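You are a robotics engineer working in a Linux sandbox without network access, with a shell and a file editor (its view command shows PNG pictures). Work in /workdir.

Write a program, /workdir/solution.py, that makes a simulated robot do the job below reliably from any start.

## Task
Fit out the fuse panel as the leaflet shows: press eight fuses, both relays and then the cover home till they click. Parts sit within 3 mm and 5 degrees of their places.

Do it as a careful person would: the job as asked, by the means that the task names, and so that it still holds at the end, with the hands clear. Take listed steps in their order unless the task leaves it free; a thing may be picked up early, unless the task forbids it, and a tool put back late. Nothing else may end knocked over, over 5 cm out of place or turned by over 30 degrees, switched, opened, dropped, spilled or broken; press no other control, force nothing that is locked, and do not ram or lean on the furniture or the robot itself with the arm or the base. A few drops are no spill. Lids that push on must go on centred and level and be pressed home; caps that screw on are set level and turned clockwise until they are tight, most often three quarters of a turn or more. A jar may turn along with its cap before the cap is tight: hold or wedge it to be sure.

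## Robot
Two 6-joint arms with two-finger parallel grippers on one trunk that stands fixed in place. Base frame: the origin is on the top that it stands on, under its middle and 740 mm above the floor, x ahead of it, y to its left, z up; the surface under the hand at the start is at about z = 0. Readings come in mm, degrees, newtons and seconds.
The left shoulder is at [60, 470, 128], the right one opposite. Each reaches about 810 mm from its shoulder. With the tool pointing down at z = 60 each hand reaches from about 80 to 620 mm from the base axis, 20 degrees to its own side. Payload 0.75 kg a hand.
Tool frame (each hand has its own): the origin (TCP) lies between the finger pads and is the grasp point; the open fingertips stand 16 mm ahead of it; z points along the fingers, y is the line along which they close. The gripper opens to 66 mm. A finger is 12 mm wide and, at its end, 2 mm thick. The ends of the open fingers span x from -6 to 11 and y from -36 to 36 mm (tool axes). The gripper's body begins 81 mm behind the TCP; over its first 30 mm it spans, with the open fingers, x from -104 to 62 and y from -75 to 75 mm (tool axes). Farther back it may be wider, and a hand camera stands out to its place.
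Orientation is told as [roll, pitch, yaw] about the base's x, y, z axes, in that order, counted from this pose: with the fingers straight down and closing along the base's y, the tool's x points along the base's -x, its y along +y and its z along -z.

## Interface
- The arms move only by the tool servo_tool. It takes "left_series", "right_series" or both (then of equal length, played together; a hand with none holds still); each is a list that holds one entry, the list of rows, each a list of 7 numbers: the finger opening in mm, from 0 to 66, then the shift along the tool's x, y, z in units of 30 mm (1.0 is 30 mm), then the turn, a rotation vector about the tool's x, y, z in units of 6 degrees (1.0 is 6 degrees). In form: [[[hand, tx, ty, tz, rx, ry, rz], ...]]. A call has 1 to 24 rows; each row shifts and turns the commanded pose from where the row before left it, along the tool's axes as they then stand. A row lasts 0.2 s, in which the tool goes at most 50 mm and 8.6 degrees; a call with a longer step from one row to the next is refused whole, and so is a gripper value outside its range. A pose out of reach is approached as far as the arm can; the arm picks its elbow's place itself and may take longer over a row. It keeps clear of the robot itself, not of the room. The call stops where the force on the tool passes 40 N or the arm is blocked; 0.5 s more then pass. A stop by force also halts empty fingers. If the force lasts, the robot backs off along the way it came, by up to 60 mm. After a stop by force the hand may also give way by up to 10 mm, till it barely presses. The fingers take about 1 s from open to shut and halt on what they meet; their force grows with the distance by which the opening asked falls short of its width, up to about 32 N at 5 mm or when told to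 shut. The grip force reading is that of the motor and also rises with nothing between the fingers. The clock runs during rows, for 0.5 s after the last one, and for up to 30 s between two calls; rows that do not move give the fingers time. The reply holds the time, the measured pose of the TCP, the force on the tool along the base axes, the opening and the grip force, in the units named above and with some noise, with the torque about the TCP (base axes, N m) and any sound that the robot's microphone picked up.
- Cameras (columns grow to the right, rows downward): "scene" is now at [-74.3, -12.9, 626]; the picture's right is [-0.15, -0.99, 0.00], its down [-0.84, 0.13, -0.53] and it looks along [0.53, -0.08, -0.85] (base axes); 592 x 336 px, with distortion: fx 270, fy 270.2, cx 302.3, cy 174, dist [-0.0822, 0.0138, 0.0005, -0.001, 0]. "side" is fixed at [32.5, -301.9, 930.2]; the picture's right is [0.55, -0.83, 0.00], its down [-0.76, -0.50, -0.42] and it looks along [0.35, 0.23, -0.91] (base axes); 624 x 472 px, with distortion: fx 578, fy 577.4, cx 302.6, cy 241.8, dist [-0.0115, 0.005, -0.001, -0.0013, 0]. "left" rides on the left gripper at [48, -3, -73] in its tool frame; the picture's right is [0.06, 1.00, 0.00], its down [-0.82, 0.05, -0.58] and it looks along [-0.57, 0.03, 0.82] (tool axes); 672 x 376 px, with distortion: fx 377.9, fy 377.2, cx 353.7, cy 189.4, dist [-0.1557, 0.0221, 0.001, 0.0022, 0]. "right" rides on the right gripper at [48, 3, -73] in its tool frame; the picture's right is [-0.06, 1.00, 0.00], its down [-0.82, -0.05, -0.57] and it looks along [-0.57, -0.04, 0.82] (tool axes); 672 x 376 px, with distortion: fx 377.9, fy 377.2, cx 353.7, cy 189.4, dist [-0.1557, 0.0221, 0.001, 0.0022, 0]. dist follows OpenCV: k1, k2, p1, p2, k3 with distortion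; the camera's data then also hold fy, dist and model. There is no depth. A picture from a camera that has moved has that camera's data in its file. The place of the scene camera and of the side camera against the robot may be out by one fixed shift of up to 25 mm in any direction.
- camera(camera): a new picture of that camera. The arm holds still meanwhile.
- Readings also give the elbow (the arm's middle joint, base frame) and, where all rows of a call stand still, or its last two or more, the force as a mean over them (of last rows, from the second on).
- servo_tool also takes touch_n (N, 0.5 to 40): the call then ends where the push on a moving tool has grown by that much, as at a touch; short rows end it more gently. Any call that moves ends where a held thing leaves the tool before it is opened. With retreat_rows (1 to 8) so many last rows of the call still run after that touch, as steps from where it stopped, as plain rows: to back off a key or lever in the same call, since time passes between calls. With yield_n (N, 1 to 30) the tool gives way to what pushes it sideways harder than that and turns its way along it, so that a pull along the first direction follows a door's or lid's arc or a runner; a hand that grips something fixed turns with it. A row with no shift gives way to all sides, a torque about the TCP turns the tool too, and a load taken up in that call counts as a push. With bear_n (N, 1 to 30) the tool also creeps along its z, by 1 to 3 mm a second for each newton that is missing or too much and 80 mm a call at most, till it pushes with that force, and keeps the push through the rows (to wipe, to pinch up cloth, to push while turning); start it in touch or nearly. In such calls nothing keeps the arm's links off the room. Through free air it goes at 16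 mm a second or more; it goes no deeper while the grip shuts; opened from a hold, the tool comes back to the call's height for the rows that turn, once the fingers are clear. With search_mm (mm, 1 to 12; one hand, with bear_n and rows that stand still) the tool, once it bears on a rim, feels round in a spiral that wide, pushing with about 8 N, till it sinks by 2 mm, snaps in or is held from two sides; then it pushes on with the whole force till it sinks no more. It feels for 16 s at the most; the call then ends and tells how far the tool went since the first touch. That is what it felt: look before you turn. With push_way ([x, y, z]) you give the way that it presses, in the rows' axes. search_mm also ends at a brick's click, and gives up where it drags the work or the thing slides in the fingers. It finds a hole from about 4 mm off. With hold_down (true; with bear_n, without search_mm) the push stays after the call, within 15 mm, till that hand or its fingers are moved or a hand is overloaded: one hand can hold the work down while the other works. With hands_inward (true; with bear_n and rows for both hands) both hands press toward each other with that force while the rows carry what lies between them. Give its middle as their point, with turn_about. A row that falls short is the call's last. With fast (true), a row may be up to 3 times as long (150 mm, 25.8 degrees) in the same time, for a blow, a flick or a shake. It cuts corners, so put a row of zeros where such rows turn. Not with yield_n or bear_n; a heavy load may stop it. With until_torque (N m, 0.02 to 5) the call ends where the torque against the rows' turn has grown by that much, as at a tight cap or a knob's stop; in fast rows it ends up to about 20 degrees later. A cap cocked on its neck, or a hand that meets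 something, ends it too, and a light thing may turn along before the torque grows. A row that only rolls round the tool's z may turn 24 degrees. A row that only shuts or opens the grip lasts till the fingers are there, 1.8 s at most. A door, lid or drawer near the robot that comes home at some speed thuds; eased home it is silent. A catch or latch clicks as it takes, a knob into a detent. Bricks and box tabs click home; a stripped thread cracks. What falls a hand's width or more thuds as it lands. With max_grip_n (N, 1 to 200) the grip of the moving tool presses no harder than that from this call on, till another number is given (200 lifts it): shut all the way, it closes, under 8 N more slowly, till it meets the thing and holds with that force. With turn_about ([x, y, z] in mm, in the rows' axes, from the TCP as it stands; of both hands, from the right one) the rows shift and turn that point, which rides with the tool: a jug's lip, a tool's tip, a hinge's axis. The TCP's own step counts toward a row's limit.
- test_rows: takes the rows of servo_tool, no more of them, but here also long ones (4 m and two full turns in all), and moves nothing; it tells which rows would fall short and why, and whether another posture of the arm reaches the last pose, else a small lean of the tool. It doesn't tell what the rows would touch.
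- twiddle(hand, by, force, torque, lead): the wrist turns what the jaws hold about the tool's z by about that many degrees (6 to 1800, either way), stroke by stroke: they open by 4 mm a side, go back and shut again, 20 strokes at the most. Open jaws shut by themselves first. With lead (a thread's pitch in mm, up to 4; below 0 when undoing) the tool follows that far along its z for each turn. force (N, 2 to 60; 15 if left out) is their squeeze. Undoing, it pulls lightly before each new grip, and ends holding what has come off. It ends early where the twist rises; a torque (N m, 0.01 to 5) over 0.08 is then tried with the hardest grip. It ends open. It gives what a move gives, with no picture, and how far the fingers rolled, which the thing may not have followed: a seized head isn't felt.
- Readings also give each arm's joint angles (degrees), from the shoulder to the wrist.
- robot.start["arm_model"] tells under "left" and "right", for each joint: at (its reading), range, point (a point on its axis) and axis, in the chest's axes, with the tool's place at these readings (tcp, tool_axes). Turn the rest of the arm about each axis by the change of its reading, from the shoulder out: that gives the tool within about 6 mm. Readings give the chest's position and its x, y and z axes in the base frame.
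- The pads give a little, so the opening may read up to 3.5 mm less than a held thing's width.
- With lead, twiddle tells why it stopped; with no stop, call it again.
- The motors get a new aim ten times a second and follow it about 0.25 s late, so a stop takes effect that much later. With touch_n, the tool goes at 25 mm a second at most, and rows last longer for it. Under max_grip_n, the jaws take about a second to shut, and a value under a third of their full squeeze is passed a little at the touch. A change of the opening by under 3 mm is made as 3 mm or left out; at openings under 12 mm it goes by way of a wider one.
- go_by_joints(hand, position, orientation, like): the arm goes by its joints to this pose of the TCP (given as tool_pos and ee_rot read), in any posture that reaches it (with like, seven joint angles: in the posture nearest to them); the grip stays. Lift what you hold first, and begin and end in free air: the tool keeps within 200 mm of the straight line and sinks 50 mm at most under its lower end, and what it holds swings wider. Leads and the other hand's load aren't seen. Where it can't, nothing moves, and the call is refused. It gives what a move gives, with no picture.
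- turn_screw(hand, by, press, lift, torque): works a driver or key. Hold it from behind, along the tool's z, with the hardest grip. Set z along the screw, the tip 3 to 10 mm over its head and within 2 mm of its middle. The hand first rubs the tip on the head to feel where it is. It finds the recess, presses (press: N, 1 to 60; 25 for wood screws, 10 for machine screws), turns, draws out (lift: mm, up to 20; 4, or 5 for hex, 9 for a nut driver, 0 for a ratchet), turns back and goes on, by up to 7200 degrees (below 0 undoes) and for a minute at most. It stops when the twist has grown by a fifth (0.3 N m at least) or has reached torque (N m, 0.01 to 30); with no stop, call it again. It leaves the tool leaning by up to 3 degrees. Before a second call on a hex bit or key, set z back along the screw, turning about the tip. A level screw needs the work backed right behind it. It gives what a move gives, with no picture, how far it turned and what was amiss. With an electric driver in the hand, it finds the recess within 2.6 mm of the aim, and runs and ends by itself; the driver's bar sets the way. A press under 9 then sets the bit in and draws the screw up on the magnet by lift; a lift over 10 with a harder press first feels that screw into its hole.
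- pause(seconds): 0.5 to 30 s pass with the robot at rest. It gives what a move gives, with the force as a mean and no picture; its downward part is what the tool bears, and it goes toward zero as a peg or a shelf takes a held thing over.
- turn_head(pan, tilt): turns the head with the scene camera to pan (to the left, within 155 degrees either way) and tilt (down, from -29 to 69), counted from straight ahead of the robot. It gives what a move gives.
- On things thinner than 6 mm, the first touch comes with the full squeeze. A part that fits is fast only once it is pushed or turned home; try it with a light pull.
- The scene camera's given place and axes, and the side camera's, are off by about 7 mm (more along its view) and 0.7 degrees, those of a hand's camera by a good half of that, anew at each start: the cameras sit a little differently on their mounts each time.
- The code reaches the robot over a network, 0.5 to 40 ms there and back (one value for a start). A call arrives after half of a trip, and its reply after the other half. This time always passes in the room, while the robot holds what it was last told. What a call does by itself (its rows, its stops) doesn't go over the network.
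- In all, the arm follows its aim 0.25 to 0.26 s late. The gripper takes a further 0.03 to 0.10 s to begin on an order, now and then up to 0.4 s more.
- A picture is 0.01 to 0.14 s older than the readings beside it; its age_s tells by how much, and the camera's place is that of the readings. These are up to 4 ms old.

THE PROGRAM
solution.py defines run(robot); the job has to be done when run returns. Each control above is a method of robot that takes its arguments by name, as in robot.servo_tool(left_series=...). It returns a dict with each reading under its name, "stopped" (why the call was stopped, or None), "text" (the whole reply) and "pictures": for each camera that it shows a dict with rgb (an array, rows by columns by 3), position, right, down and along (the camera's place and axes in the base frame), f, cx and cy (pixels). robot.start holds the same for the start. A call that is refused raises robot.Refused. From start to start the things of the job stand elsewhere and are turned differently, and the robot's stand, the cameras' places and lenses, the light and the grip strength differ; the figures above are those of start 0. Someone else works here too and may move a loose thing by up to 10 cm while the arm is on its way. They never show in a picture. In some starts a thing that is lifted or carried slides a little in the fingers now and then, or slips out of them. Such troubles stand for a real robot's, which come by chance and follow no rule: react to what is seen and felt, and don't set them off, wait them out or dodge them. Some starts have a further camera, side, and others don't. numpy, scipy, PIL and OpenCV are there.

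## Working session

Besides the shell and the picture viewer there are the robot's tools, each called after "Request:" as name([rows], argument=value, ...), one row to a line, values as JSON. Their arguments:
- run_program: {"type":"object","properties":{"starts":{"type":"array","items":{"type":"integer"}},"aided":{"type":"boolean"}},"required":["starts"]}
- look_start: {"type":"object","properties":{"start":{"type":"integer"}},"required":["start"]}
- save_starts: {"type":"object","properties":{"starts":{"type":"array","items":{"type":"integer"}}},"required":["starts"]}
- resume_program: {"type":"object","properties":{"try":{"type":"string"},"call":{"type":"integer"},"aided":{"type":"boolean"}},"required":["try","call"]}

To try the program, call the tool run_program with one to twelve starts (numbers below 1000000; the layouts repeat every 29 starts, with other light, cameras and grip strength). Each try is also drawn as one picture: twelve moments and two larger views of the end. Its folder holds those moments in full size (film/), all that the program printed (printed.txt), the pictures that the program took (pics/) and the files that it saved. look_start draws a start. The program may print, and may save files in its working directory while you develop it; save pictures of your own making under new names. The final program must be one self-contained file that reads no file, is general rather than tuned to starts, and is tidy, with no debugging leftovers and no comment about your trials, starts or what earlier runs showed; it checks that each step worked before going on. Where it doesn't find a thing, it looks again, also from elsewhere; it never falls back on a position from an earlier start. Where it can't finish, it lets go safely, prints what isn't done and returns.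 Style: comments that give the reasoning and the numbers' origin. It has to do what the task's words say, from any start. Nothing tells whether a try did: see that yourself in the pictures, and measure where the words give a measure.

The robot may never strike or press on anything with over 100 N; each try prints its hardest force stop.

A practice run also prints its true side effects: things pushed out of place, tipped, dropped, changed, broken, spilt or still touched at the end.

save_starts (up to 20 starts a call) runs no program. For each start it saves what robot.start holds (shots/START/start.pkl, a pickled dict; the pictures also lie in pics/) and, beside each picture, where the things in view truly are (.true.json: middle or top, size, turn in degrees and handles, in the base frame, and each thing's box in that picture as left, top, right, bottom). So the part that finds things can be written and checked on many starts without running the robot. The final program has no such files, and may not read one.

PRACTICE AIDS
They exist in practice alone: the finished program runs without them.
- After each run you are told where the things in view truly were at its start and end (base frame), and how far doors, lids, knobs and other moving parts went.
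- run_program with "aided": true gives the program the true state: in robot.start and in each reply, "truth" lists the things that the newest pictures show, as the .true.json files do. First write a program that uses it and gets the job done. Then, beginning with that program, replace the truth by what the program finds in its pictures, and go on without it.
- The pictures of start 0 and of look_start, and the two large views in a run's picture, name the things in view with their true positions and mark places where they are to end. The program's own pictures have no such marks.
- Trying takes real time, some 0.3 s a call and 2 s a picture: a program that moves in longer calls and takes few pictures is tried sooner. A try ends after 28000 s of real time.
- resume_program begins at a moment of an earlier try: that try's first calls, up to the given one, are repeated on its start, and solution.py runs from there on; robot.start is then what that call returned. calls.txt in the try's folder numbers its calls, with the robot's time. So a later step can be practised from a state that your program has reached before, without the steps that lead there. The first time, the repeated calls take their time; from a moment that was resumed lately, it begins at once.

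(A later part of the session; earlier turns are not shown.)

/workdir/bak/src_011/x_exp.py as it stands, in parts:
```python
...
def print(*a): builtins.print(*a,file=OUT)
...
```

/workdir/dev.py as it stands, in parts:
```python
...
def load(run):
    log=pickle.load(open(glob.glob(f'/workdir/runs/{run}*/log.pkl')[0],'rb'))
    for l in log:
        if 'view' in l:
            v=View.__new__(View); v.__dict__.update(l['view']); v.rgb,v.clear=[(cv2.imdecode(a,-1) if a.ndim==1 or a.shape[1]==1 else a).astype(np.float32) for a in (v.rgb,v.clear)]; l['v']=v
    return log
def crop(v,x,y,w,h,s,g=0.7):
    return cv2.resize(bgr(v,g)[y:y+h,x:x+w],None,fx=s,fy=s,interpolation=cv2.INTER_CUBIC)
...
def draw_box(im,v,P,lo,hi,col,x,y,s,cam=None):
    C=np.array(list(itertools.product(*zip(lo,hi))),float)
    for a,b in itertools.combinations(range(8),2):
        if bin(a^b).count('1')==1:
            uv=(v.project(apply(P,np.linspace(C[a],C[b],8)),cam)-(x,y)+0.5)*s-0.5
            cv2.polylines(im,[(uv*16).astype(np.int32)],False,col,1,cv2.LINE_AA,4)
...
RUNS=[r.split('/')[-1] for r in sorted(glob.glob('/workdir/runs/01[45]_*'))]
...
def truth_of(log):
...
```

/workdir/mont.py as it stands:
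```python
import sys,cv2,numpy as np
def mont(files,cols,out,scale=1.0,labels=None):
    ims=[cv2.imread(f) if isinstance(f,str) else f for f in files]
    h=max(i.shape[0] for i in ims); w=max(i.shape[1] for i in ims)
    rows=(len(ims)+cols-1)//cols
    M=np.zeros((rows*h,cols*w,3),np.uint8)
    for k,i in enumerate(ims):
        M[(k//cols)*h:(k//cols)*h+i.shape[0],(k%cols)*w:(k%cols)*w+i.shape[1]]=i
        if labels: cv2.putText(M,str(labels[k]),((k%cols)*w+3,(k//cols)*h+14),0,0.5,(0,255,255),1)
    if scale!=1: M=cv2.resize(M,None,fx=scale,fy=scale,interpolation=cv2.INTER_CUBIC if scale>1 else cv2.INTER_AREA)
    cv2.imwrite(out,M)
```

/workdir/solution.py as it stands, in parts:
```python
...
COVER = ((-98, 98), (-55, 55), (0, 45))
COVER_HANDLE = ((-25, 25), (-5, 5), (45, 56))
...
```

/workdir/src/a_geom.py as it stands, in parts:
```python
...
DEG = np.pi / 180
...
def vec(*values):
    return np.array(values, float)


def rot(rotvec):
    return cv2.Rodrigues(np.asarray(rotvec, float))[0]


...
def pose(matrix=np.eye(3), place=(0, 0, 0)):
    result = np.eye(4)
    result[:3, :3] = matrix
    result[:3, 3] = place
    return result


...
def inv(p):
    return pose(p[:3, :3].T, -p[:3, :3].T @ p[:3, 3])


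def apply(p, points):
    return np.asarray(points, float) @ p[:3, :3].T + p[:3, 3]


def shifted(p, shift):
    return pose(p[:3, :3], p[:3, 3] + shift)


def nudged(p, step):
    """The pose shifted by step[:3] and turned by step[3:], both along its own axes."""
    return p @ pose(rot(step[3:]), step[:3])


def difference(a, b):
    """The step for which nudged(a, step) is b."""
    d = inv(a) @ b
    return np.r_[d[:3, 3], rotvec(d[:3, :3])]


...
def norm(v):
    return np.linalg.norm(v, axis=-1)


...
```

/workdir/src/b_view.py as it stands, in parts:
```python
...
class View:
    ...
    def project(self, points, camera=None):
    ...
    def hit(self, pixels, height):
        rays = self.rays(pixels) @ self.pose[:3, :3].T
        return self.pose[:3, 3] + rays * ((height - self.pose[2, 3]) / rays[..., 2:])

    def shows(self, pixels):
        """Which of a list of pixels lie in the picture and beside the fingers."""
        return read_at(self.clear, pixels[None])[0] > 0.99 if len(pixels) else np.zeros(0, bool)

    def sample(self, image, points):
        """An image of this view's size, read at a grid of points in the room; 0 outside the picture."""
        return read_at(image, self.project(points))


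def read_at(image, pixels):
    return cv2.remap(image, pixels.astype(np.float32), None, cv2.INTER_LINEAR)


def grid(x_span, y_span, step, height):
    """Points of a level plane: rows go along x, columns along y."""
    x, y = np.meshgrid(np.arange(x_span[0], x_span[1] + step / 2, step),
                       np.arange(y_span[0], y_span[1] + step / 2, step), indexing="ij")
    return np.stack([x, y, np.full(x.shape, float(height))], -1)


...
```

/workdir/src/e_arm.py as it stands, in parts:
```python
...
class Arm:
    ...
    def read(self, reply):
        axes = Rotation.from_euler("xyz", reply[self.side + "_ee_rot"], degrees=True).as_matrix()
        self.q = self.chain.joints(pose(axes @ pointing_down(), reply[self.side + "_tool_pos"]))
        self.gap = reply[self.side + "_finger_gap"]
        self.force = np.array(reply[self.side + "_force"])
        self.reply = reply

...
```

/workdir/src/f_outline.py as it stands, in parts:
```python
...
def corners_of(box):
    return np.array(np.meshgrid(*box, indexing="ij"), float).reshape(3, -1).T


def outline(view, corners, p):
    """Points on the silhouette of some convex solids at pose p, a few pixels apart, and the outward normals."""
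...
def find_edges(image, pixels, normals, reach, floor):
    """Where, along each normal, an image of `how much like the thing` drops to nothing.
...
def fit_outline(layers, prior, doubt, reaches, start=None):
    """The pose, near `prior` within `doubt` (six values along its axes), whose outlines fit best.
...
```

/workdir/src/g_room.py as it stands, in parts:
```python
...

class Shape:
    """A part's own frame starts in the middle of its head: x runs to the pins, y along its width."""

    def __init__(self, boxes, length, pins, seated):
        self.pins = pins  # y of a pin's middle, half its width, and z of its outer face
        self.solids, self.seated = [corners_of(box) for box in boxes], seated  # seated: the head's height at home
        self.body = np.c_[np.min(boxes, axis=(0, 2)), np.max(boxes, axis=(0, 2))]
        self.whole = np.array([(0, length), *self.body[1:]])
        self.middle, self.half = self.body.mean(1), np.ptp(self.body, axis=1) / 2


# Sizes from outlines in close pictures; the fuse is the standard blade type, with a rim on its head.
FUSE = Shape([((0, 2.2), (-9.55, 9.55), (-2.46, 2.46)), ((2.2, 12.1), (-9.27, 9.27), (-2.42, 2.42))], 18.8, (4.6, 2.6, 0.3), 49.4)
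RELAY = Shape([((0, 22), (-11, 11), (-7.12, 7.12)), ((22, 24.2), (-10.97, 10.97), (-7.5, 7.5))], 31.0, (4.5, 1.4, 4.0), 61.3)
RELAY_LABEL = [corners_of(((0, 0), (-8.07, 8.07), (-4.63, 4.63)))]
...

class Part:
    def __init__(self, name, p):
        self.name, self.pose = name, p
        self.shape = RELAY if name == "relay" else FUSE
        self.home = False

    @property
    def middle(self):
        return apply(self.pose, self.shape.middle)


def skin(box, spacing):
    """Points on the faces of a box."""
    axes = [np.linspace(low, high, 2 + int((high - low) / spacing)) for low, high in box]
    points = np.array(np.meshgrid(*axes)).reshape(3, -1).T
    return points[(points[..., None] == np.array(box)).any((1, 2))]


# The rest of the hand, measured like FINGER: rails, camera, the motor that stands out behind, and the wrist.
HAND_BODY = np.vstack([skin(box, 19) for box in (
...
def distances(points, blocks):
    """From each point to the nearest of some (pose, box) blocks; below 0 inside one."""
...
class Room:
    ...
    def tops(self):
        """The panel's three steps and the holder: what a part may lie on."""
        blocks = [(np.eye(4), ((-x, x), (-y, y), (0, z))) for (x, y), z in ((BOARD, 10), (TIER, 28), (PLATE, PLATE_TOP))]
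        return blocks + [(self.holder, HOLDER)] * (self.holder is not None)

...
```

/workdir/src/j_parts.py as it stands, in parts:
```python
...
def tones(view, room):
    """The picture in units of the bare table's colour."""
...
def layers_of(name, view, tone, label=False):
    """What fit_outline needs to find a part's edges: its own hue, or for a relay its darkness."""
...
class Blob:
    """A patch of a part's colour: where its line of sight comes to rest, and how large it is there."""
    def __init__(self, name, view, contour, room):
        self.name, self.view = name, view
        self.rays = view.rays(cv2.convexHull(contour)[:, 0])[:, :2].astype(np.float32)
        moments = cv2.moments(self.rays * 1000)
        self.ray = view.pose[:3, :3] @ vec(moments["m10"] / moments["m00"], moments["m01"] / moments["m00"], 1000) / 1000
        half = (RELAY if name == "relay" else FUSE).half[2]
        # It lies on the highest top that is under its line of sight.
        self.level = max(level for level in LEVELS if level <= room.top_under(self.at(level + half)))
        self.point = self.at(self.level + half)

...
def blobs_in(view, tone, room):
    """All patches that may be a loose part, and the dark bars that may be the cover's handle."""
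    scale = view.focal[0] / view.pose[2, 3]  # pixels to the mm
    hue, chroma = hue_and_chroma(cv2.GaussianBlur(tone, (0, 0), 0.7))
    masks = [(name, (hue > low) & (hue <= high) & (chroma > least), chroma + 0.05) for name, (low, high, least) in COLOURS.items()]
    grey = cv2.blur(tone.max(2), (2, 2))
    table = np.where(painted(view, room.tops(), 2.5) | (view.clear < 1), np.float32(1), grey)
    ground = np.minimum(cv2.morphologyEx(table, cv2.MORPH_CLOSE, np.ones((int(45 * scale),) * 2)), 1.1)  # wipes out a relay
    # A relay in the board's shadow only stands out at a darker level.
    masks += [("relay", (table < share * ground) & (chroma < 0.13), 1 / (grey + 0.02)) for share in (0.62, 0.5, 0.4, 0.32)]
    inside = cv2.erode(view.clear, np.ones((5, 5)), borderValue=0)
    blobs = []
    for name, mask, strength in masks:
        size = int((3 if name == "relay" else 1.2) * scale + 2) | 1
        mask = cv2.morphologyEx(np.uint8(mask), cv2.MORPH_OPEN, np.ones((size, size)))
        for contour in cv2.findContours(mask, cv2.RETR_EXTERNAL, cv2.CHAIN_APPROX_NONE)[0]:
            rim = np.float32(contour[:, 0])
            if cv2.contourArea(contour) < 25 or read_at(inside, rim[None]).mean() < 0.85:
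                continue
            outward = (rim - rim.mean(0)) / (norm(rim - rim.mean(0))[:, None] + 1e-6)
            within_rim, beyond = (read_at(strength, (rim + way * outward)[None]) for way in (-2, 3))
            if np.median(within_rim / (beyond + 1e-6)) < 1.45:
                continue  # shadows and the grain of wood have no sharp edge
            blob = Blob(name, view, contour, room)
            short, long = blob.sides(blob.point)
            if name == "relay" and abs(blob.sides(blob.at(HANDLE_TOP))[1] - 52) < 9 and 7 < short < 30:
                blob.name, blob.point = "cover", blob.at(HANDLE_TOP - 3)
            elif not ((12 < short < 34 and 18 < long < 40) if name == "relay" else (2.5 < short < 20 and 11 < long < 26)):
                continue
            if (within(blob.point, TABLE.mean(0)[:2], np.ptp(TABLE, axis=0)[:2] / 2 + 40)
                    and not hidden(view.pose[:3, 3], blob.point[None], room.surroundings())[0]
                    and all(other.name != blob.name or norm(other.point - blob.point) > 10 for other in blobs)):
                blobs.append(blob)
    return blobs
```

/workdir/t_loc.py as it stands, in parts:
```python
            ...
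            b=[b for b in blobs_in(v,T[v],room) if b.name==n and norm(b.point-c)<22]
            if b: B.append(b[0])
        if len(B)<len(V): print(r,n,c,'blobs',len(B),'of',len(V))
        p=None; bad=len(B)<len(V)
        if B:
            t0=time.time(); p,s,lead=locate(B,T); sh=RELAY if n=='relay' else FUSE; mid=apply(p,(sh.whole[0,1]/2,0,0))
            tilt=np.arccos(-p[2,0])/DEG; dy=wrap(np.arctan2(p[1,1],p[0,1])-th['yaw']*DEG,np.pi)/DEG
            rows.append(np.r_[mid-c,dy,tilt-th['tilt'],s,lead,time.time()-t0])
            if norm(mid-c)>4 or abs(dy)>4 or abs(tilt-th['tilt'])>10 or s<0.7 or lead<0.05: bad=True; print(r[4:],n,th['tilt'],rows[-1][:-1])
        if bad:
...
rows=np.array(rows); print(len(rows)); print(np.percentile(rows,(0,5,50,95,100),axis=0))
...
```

View /workdir/v/a.png

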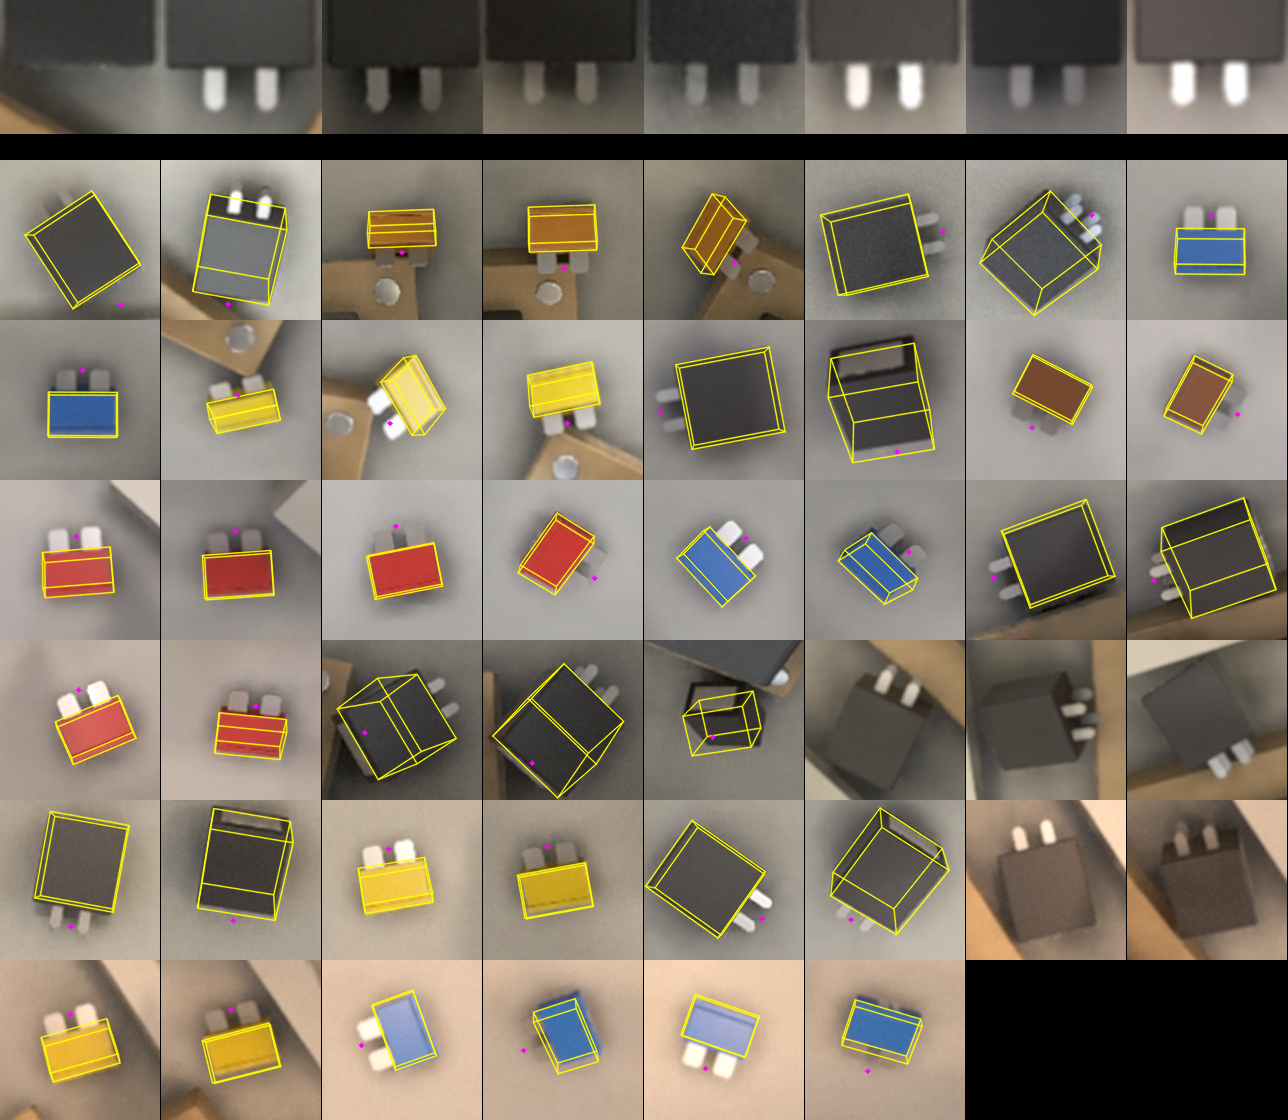

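```bash
cd /workdir; cat > src/k_locate.py <<'E'

# ---------------------------------------------------------------- how a part lies

# Heading, pitch and roll in degrees: a part rests on one of its faces, or leans about one of its edges.
RESTING = [(heading, *tip) for heading in range(0, 180, 3) for tip in ((0, 0), (90, 0), (0, 90))]
LEANING = [(heading, *tip) for heading in range(0, 180, 5) for angle in (-65, -52, -40, -28, -16, 16, 28, 40, 52, 65)
           for tip in ((angle, 0), (0, angle))]


def match_turns(name, view, tone, centre, axes):
    """Slide the outline of the part's body, turned in each of many ways, over the picture's edges.

    Returns for each turn how well it fits at best (0 to 1), and the pixel of its middle there.
    """
    half, reach = shape_of(name).half, 60 + int(20 * view.focal[0] / norm(centre - view.pose[:3, 3]))
    middle = view.project(centre).round()
    window = middle + grid((-reach, reach), (-reach, reach), 1, 0)[..., :2]
    _, image, floor, _ = layers_of(name, view, tone)[0]
    patch = read_at(image, window)
    if name == "relay":  # in the shade its edges are faint, but as large a share of the light
        patch = -0.5 * np.log(np.maximum(1.1 - patch, 0.02))
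    slope = -np.stack(np.gradient(cv2.GaussianBlur(patch, (0, 0), 0.9) - cv2.GaussianBlur(patch, (0, 0), 3)), -1)
    ways = np.arange(24) * 15 * DEG
    facing = np.maximum(slope @ np.array([np.cos(ways), np.sin(ways)]) / (norm(slope)[..., None] + 1e-9), 0) ** 6
    maps = facing * (norm(slope) / (norm(slope) + 0.2 * floor) * read_at(view.clear, window))[..., None]
    maps = np.float32(np.moveaxis(maps, -1, 0)).ravel()

    # A box's outline has six edges: those between a face that is seen and one that is not.
    seen = np.sign((view.pose[:3, 3] - centre) @ axes + 1e-9) * half
    ends = np.array([[way * seen * np.roll((end, 1, -1), k) for end in (-1, 1)] for k in range(3) for way in (-1, 1)])
    ends = view.project(centre + np.einsum("nij,eknj->neki", axes, ends)) - middle
    along = ends[:, :, 1] - ends[:, :, 0]
    normal = along[..., ::-1] * vec(1, -1)
    normal *= np.sign((normal * ends.sum(2)).sum(-1))[..., None]
    which = np.round(np.arctan2(normal[..., 1], normal[..., 0]) / (15 * DEG)).astype(int) % 24
    points = (ends[:, :, :1] + along[:, :, None] * np.linspace(0.1, 0.9, 6)[:, None]).round().astype(int) + reach
    size = 2 * reach + 1
    index = (which[..., None] * size + points[..., 0]) * size + points[..., 1]
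    slides = grid((-15, 15), (-15, 15), 1, 0)[..., :2].reshape(-1, 2).astype(int)
    weights = np.repeat(norm(along) / norm(along).sum(1, keepdims=True) / 6, 6, axis=1)
    scores = np.array([weight @ maps[rows.reshape(-1, 1) + slides @ (size, 1)] for weight, rows in zip(weights, index)])
    return scores.max(1), view.project(centre) + slides[scores.argmax(1)]


def pin_contrast(shape, view, tone, p):
    """How clearly two bright or dark pins, with a gap between, stand out of the part's foot."""
    middle, half, height = shape.pins
    side = np.sign(apply(inv(p), view.pose[:3, 3])[2])
    along = np.linspace(shape.body[0, 1] + 2, shape.whole[0, 1] - 1.2, 5)
    strips = apply(p, [[(x, y, side * height) for x in along] for y in (-middle - half - 1.6, -middle, 0, middle, middle + half + 1.6)])
    if not view.shows(view.project(strips.reshape(-1, 3))).all():
        return 0.0
    level = view.sample(tone, strips).mean(1)
    steps = level[[1, 1, 3, 3]] - level[[0, 2, 2, 4]]
    typical = steps.mean(0)
    return max(np.sort(steps @ typical)[:2].mean() / (norm(typical) * np.sqrt(3) + 1e-6), 0) / level.mean()


def turned_round(shape, p):
    """The same body with its head where its foot was."""
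    return p @ pose(rot(Z * np.pi), 2 * shape.middle)


def locate(name, sights, level, props):
    """A part's pose from close sights (view, tone, rough middle), lying on that level among `props`.

    Returns the pose, how well its outline fits, and by how much the pins favour this way round.
    """
    shape, rough = shape_of(name), sights[0][2]
    turns = RESTING + LEANING * bool(distances(rough[None], props)[0] < shape.whole[0, 1] * 0.7 + 4)
    axes = Rotation.from_euler("ZYX", turns, degrees=True).as_matrix()
    matches = [match_turns(name, *sight, axes) for sight in sights]
    fit = np.mean([scores for scores, _ in matches], axis=0)
    merit = fit + 0.06 * (axes[:, 2, 2] > 0.999)  # nearly all parts lie flat
    options = []
    for _ in range(8):
        k = merit.argmax()
        height = level + np.abs(axes[k, 2]) @ shape.half
        # The views disagree by a mm or two; the steeper ones depend less on the height.
        points = np.array([view.hit(pixels[k], height) for (view, _, _), (_, pixels) in zip(sights, matches)])
        middle = np.average(points, axis=0, weights=[view.pose[2, 2] ** 8 + 1e-9 for view, _, _ in sights])
        p = pose(axes[k], middle - axes[k] @ shape.middle)
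        for way in (p, turned_round(shape, p)):
            pins = sum(pin_contrast(shape, view, tone, shifted(way, point - middle)) for (view, tone, _), point in zip(sights, points))
            sunk = level - apply(way, (shape.whole[0, 1], 0, 0))[2]
            options.append((merit[k] + 0.3 * min(pins, 0.35) - 0.12 * (sunk > 2), way, fit[k], pins))
        merit[np.abs((axes * axes[k]).sum(1)).min(1) > np.cos(20 * DEG)] = -1
    _, best, quality, pins = max(options, key=lambda option: option[0])
    rival = max([0] + [other for _, p, fits, other in options if p[:3, 0] @ best[:3, 0] < 0.3 and fits > quality - 0.15])
    return best if best[2, 2] >= 0 else best @ pose(rot(X * np.pi)), quality, pins - rival
E
python3 - <<'E'
p='/workdir/src/g_room.py'; s=open(p).read()
s=s.replace("(4.5, 1.4, 4.0)","(3.95, 1.55, 4.0)")
s=s.replace('''class Part:
''','''def shape_of(name):
    return RELAY if name == "relay" else FUSE


class Part:
''').replace('''self.shape = RELAY if name == "relay" else FUSE''','self.shape = shape_of(name)')
open(p,'w').write(s)
p='/workdir/src/j_parts.py'; s=open(p).read()
s=s.replace('half = (RELAY if name == "relay" else FUSE).half[2]','half = shape_of(name).half[2]')
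s=s.replace("for share in (0.62, 0.5, 0.4, 0.32)]","for share in 0.66 * 0.88 ** np.arange(9)]")
s=s.replace('''            within_rim, beyond = (read_at(strength, (rim + way * outward)[None]) for way in (-2, 3))
            if np.median(within_rim / (beyond + 1e-6)) < 1.45:''','''            inner, outer, beyond = (np.log(read_at(strength, (rim + way * outward)[None]) + 1e-3) for way in (-2, 2.5, 7))
            if np.median(inner - outer - np.clip(outer - beyond, 0, 0.15)) < (0.12 if name == "relay" else 0.3):''')
open(p,'w').write(s)
p='/workdir/t_loc.py'; s=open(p).read()
s=s.replace('''            if b: B.append(b[0])
        if len(B)<len(V): print(r,n,c,'blobs',len(B),'of',len(V))
        p=None; bad=len(B)<len(V)
        if B:
            t0=time.time(); p,s,lead=locate(B,T);''','''            B.append((v,T[v],b[0].point if b else c+2))
            if not b: print(r,n,c,'no blob')
        p=None; bad=False
        if B:
            t0=time.time(); p,s,lead=locate(n,B,0,room.tops());''').replace("s<0.7","s<0.5").replace("norm(mid-c)>4","norm(mid-c)>5")
open(p,'w').write(s)
E
rm -f v/a.png; python3 t_loc.py | tail -32
```

```text
start13 orange 131 [ -0.88   0.66  -5.54  -2.   -41.     0.7    0.75]
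start27 yellow 128 [  0.19   0.77  -5.54   0.   -38.     0.67   0.55]
start7 brown 90 [ 0.11 -0.09 -0.54  1.    0.    0.67  0.03]
start35 red 90 [-0.68 -0.18 -0.54  1.    0.    0.8   0.  ]
015_start47 relay [ 91. 104.  13.] no blob
start47 relay 74 [ 1.56  0.46 -2.76  2.   16.    0.5   0.89]
015_start48 relay [  -1. -133.   12.] no blob
015_start48 relay [  -1. -133.   12.] no blob
015_start48 relay [  -1. -133.   12.] no blob
start48 relay 108 [ -0.16   0.33  -4.5  -11.   -18.     0.31   0.27]
015_start57 relay [  15. -135.    8.] no blob
start57 relay 90 [ 0.65 -0.54 -0.5  -1.    0.    0.37  1.46]
119
[[ -3.21  -1.92  -5.54 -11.   -41.     0.31   0.     0.04]
 [ -0.99  -1.03  -0.54  -2.     0.     0.54   0.16   0.05]
 [  0.54   0.48  -0.54   0.     0.     0.74   0.82   0.05]
 [  2.67   1.64  -0.5    2.     0.     0.81   1.47   0.13]
 [  2.96   2.11   0.4    3.    16.     0.86   2.1    0.21]]
```

View /workdir/v/a.png

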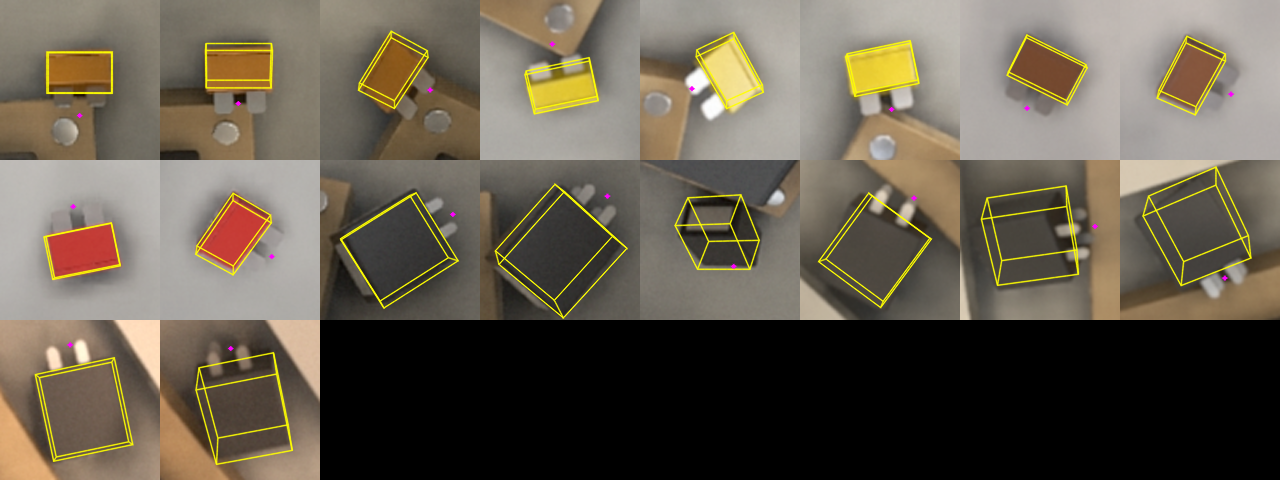

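```bash
cd /workdir; cat > t.py <<'E'
from dev import *
ims=[]
for r,c in (('015_start48',vec(-1,-133,12)),('015_start57',vec(15,-135,8))):
    log=load(r); room,parts=truth_of(log); n=0
    for l in log:
        if l['kind']=='pic' and l['tag']!='cal' and n<7:
            v=l['v']; uv=v.project(c)
            if v.shows(uv+np.array([(20,20),(-20,-20),(20,-20),(-20,20)])).all() and v.pose[2,2]<-.5 and min(uv)>45 and uv[0]<625 and uv[1]<330:
                T=tones(v,room); x,y=(uv-45).astype(int); g=T.max(2)[y:y+90,x:x+90]; n+=1
                ims.append(cv2.cvtColor(cv2.resize(np.uint8(np.clip((np.log(g+1e-3)+1.6)*170,0,255)),None,fx=2,fy=2,interpolation=cv2.INTER_CUBIC),8))
                print(l['tag'],[(b.point.round(),b.name) for b in blobs_in(v,T,room) if norm(b.point-c)<25],T.max(2)[int(uv[1]),int(uv[0])])
    while len(ims)%7: ims.append(ims[-1]*0)
mont(ims,7,'v/a.png')
E
rm v/a.png; python3 t.py
```

```text
survey [] 0.32293874
close5 [] 0.33635002
close5 [] 0.33148852
close5 [] 0.3515625
survey [] 0.3374932
survey [(array([  15., -135.,    8.]), 'relay')] 0.39723697
close6 [] 0.4590872
close6 [(array([  17., -136.,    8.]), 'relay')] 0.31273094
close7 [] 0.27261403
close7 [] 0.3677242
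```

View /workdir/v/a.png

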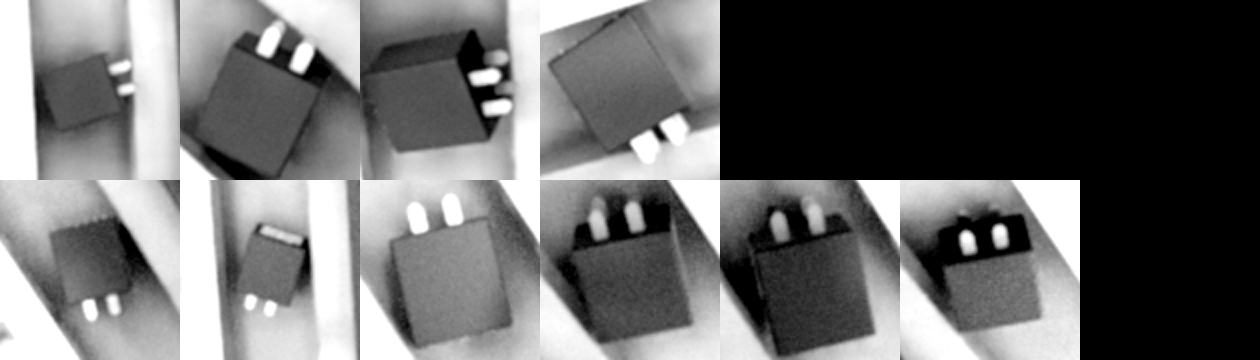

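```bash
cd /workdir; python3 - <<'E'
p='/workdir/src/k_locate.py'; s=open(p).read()
s=s.replace('''    maps = facing * (norm(slope) / (norm(slope) + 0.2 * floor) * read_at(view.clear, window))[..., None]
    maps = np.float32(np.moveaxis(maps, -1, 0)).ravel()
''','''    maps = np.moveaxis(facing, -1, 0) * norm(slope) / (norm(slope) + 0.15 * floor) * read_at(view.clear, window)
    either = maps + np.roll(maps, 12, axis=0)  # edges between faces, and a relay's against deep shade, go either way
    maps = np.float32([np.maximum(maps, either * (0.7 if name == "relay" else 0)), either]).ravel()
''')
s=s.replace('''    # A box's outline has six edges: those between a face that is seen and one that is not.
''','''    # A box shows six edges between a face that is seen and one that is not, and three between seen faces.
''')
s=s.replace('''    ends = np.array([[way * seen * np.roll((end, 1, -1), k) for end in (-1, 1)] for k in range(3) for way in (-1, 1)])
''','''    ends = np.array([[seen * np.roll((end, *sides), k) for end in (-1, 1)] for sides in ((1, -1), (-1, 1), (1, 1)) for k in range(3)])
''')
s=s.replace('''.astype(int) % 24
''','''.astype(int) % 24 + np.repeat((0, 0, 24), 3)
''')
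s=s.replace('''    weights = np.repeat(norm(along) / norm(along).sum(1, keepdims=True) / 6, 6, axis=1)
''','''    lengths = norm(along) * np.repeat((1, 1, 0.4), 3)
    weights = np.repeat(lengths / lengths.sum(1, keepdims=True) / 6, 6, axis=1)
''')
s=s.replace('''            sunk = level - apply(way, (shape.whole[0, 1], 0, 0))[2]
            options.append((merit[k] + 0.3 * min(pins, 0.35) - 0.12 * (sunk > 2), way, fit[k], pins))
''','''            # It can be neither inside the table or a prop, nor lean on thin air.
            body = apply(way, shape.points)
            apart = distances(body, props).min()
            odd = max(level - body[:, 2].min() - 1, -apart - 1.5, (apart - 2.5) * (k >= len(RESTING)), 0)
            options.append((merit[k] + 0.3 * min(pins, 0.35) - 0.06 * min(odd, 3), way, fit[k], pins))
''').replace("merit = fit + 0.06 *","merit = fit + 0.04 *").replace("for _ in range(8):","for _ in range(10):").replace("np.cos(20 * DEG)","np.cos(14 * DEG)")
open(p,'w').write(s)
p='/workdir/src/g_room.py'; s=open(p).read()
a=s.index('def skin('); b=s.index('# The rest of the hand'); sk=s[a:b]; s=s[:a]+s[b:]
s=s.replace('class Shape:',sk+'class Shape:')
s=s.replace('''np.ptp(self.body, axis=1) / 2
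''','''np.ptp(self.body, axis=1) / 2
        reach = pins[0] + pins[1]
        self.points = np.vstack([skin(self.body, 5), skin(((self.body[0, 1], length), (-reach, reach), (-pins[2], pins[2])), 4)])
''')
open(p,'w').write(s)
p='/workdir/src/j_parts.py'; s=open(p).read()
s=s.replace('''            if np.median(inner - outer - np.clip(outer - beyond, 0, 0.15)) < (0.12 if name == "relay" else 0.3):
                continue  # shadows and the grain of wood have no sharp edge
            blob = Blob(name, view, contour, room)
''','''            blob = Blob(name, view, contour, room)
            blob.sharp = np.median(inner - outer - np.clip(outer - beyond, 0, 0.15)) > 0.3  # unlike a shadow
''')
s=s.replace('''if name == "relay" and abs(blob''','''if name == "relay" and blob.sharp and abs(blob''')
s=s.replace('''else (2.5 < short < 20 and 11 < long < 26)):''','''else (blob.sharp and 2.5 < short < 20 and 11 < long < 26)):''')
s=s.replace("norm(other.point - blob.point) > 10 for","norm(other.point - blob.point) > 10 or blob.sharp > other.sharp for")
open(p,'w').write(s)
E
rm -f v/a.png; python3 t_loc.py | tail -32
cat > t_sur.py <<'E'
from dev import *
ims=[];t0=time.time();nv=0;good=[];bad=[]
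for r in RUNS:
    log=load(r); room,parts=truth_of(log); parts.append(('cover',apply(room.cover,(0,0,53)),None)); room.cover=None; cnt=np.zeros(len(parts),int); fp=[]
    for l in log:
        if l['kind']!='pic' or l['tag']!='survey': continue
        v=l['v']; nv+=1; T=tones(v,room)
        for b in blobs_in(v,T,room):
            d=[norm(b.point-c)+99*(n!=b.name) for n,c,t in parts]; k=np.argmin(d)
            q=locate(b.name,[(v,T,b.point)],b.level,room.tops())[1:] if b.name!='cover' else (1,1)
            if d[k]<15: cnt[k]+=1; good.append((b.name=='relay',b.sharp,*q))
            else:
                bad.append((b.name,b.sharp,round(q[0],2),round(q[1],2))); x,y=np.maximum(v.project(b.point)-35,0).astype(int); im=crop(v,x,y,70,70,1.5); cv2.putText(im,b.name+' %.2f'%q[0],(2,12),0,.4,(0,255,255)); ims.append(im)
    if cnt.min()<2: print(r,cnt)
g=np.array(good,float)
for a in (0,1):
    for s in (0,1):
        k=g[(g[:,0]==a)&(g[:,1]==s)]
        if len(k): print('relay',a,'sharp',s,len(k),np.percentile(k[:,2],(0,5,25,50)),np.percentile(k[:,3],(0,25,50)))
print([tuple(map(str,b)) for b in bad if b[2]>0.25],len(bad),(time.time()-t0)/nv)
mont(ims[:48],12,'v/b.png')
E
python3 t_sur.py
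```

```text
start27 yellow 128 [  0.19   0.77  -5.54   0.   -38.     0.69   0.55]
start7 brown 90 [ 0.26 -0.1  -0.54  1.    0.    0.7   0.03]
start35 red 90 [-0.68 -0.18 -0.54  1.    0.    0.81  0.  ]
start47 relay 74 [ 1.76  0.1  -5.5   5.   16.    0.57  0.76]
start48 relay 108 [  0.37  -3.46  -4.5   -5.   -18.     0.43   1.76]
119
[[ -3.18  -3.46  -5.54  -5.   -38.     0.43   0.     0.06]
 [ -1.08  -1.04  -0.54  -2.     0.     0.62   0.15   0.07]
 [  0.54   0.4   -0.54   0.     0.     0.76   0.82   0.07]
 [  2.59   1.61  -0.5    2.     0.     0.82   1.53   0.18]
 [  3.09   2.11   0.4    5.    16.     0.88   2.15   0.27]]
014_start27 [1 2 1 4 3 4 2 2 4 3 1]
014_start7 [3 4 1 4 5 1 4 1 3 2 2]
015_start39 [4 5 5 2 2 3 1 4 4 2 1]
015_start43 [1 1 5 1 2 3 3 6 3 5 1]
015_start47 [4 4 5 4 3 4 3 2 3 2 1]
015_start48 [2 2 3 3 3 2 3 6 4 3 1]
015_start51 [5 4 3 4 1 2 2 2 1 2 2]
015_start57 [4 2 1 3 5 3 3 3 2 4 0]
relay 0 sharp 1 316 [0.5  0.63 0.73 0.79] [-0.27  0.17  0.38]
relay 1 sharp 0 15 [0.43 0.43 0.55 0.62] [-0.01  0.25  0.37]
relay 1 sharp 1 58 [0.47 0.59 0.67 0.71] [-0.02  0.1   0.2 ]
[('relay', 'False', '0.43', '0.03'), ('relay', 'True', '0.37', '0.08'), ('relay', 'False', '0.29', '0.0'), ('relay', 'False', '0.4', '-0.0'), ('relay', 'True', '0.43', '0.01'), ('relay', 'False', '0.33', '0.16'), ('relay', 'False', '0.42', '-0.2'), ('relay', 'False', '0.34', '0.15'), ('relay', 'False', '0.35', '-0.0'), ('relay', 'False', '0.45', '0.03'), ('relay', 'False', '0.37', '-0.07'), ('relay', 'False', '0.31', '0.09'), ('relay', 'True', '0.45', '-0.01'), ('relay', 'True', '0.45', '0.19'), ('relay', 'False', '0.48', '0.0'), ('relay', 'False', '0.46', '-0.03'), ('relay', 'False', '0.43', '-0.16'), ('relay', 'True', '0.44', '0.03'), ('relay', 'False', '0.36', '-0.08'), ('relay', 'True',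 '0.36', '0.06'), ('blue', 'True', '0.4', '0.0'), ('relay', 'True', '0.34', '0.05'), ('relay', 'False', '0.34', '-0.02'), ('relay', 'False', '0.49', '0.11'), ('relay', 'False', '0.45', '0.04'), ('relay', 'False', '0.58', '-0.0'), ('relay', 'True', '0.46', '-0.09'), ('relay', 'False', '0.33', '0.07'), ('relay', 'False', '0.46', '-0.22')] 29 0.14452504406313924
```

View /workdir/v/a.png

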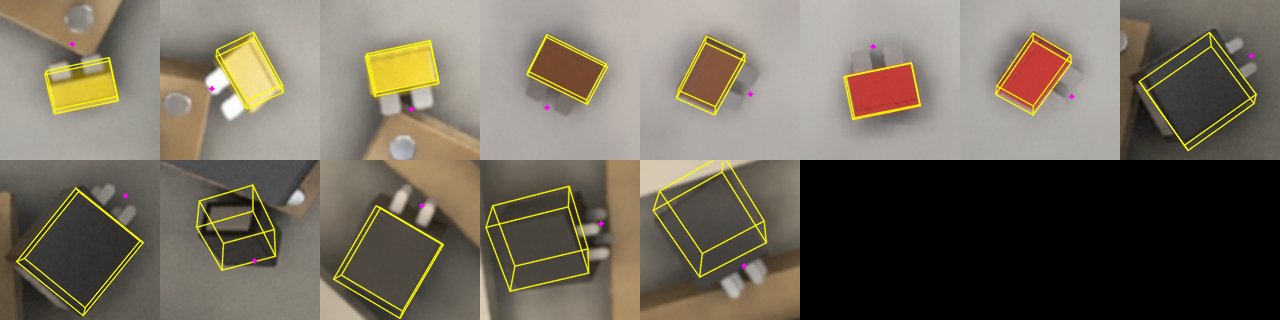

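```bash
cd /workdir; cat > t.py <<'E'
from dev import *
ims=[]
for r in ('014_start12','014_start13','015_start35'):
    log=load(r); room,parts=truth_of(log)
    V=[l['v'] for l in log if l['kind']=='pic' and l['tag']=='cover']
    for v in V[:2]:
        im=crop(v,0,0,672,376,1,.8); ims.append(im)
        if r=='014_start12':
            for b in (COVER,COVER_HANDLE): draw_box(im,v,room.cover,*np.array(b).T,(0,255,255),0,0,1)
mont(ims,2,'v/a.png')
E
rm v/a.png; python3 t.py
```

```text
(no output)
```

View /workdir/v/a.png

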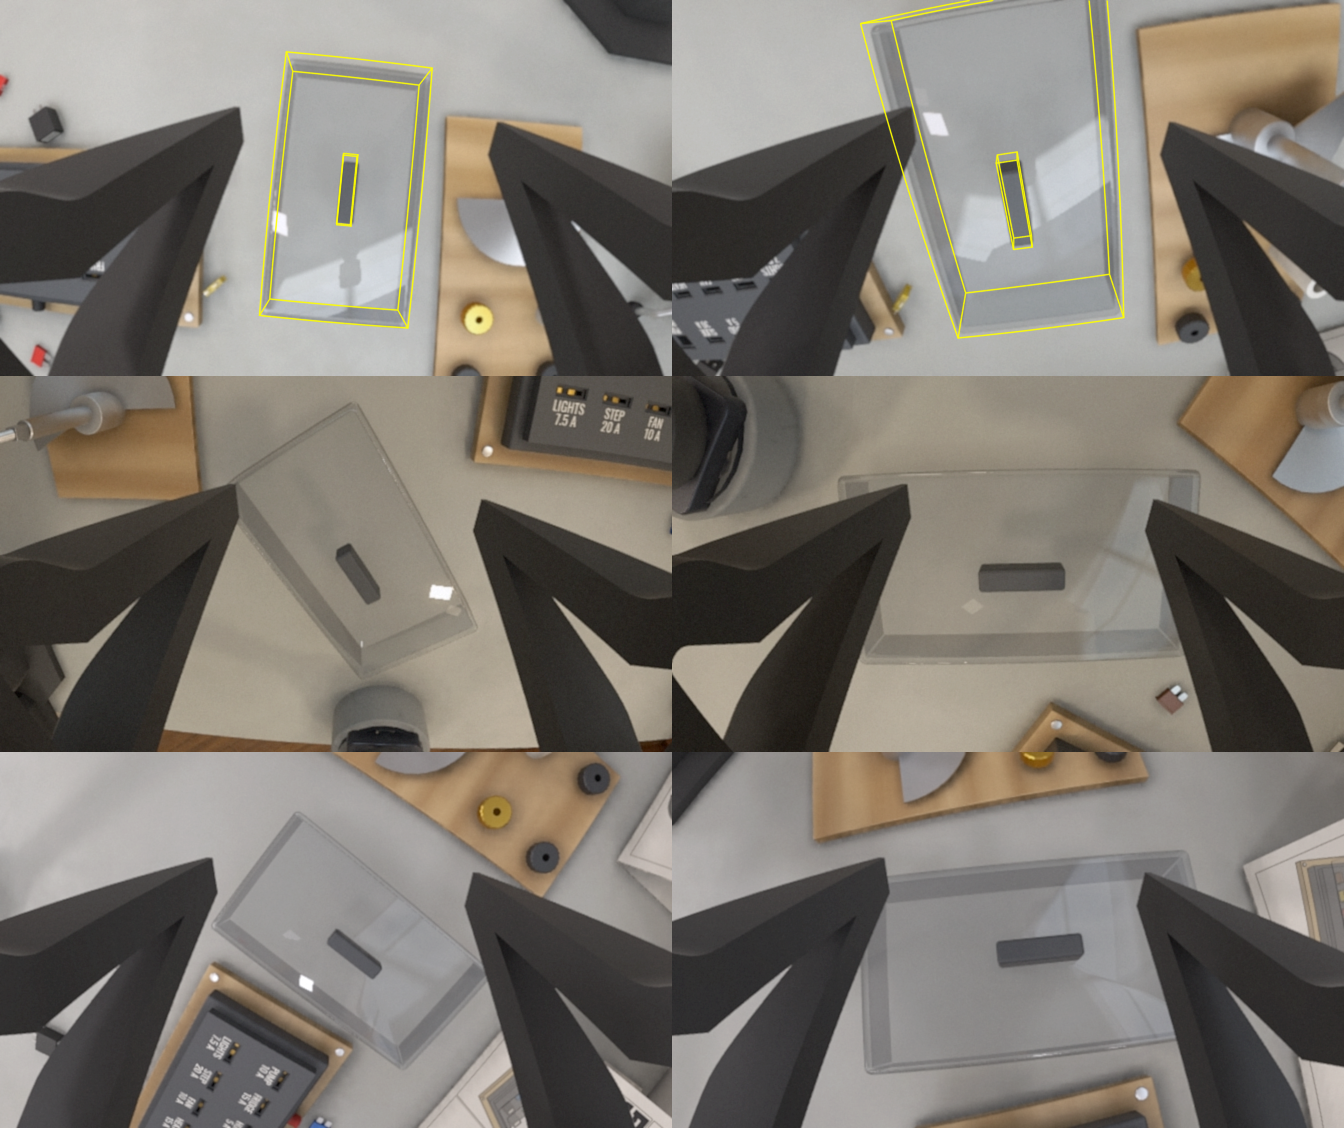

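```bash
cd /workdir; cat > t.py <<'E'
from dev import *
from scipy.optimize import least_squares
obs=[]; d0=vec(22,5,44)
for r in RUNS:
    log=load(r); room,parts=truth_of(log)
    for v in [l['v'] for l in log if l['kind']=='pic' and l['tag']=='cover' and l['v'].clear.any()]:
        T=tones(v,room); box=((-d0[0],d0[0]),(-d0[1],d0[1]),(d0[2],56)); img=1.0-T.mean(2)
        p,s=fit_outline([(v,img,.05,[corners_of(box)])],room.cover,np.r_[4,4,.5,vec(.3,.3,3)*DEG],(10,6,3,2))
        if s[0]<.6: print(r,s); continue
        pts,n=outline(v,[corners_of(box)],p); uv=v.project(apply(p,pts)); off,ok=find_edges(img,uv,n,3,.05); obs.append((v,p,pts[ok],n[ok],(uv+n*off[:,None])[ok],difference(room.cover,p)))
def res(x):
    out=[]
    for k,(v,p,pts,n,e,_) in enumerate(obs):
        q=np.c_[pts[:,0]*x[0]/d0[0],pts[:,1]*x[1]/d0[1],56-(56-pts[:,2])*(56-x[2])/(56-d0[2])]; s=x[3+4*k:][:4]
        out+=[((v.project(apply(nudged(p,np.r_[s[:3],0,0,s[3]*DEG]),q))-e)*n).sum(1),[s[2]]]
    return np.concatenate(out)
s=least_squares(res,np.r_[d0,np.zeros(4*len(obs))],loss='soft_l1',f_scale=.5); print(s.x[:3],np.median(np.abs(s.fun))); print(np.percentile([o[-1][[0,1,5]]/(1,1,DEG) for o in obs],(0,50,100),axis=0))
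E
python3 t.py
```

```text
014_start12 [np.float64(0.5945945945945946)]
014_start12 [np.float64(0.5454545454545454)]
014_start13 [np.float64(0.5853658536585366)]
014_start27 [np.float64(0.5675675675675675)]
014_start7 [np.float64(0.5945945945945946)]
015_start39 [np.float64(0.4691358024691358)]
015_start43 [np.float64(0.5675675675675675)]
015_start43 [np.float64(0.5813953488372093)]
015_start47 [np.float64(0.48717948717948717)]
015_start48 [np.float64(0.5789473684210527)]
015_start48 [np.float64(0.48148148148148145)]
015_start50 [np.float64(0.4943820224719101)]
015_start57 [np.float64(0.32432432432432434)]
015_start57 [np.float64(0.26436781609195403)]
[21.55  5.62 41.7 ] 0.08771351131195615
[[-2.89 -0.94 -0.34]
 [ 0.11  0.07  0.01]
 [ 4.16  0.58  0.84]]
```

```bash
cd /workdir; sed -i 's/d0=vec(22,5,44)/d0=vec(21.8,5.8,42)/' t.py; python3 t.py
```

```text
015_start57 [np.float64(0.5733333333333334)]
015_start57 [np.float64(0.4782608695652174)]
[21.6   5.77 41.99] 0.10380834434128938
[[-2.35 -1.36 -0.64]
 [ 0.51 -0.23 -0.13]
 [ 5.95  2.28  0.52]]
```

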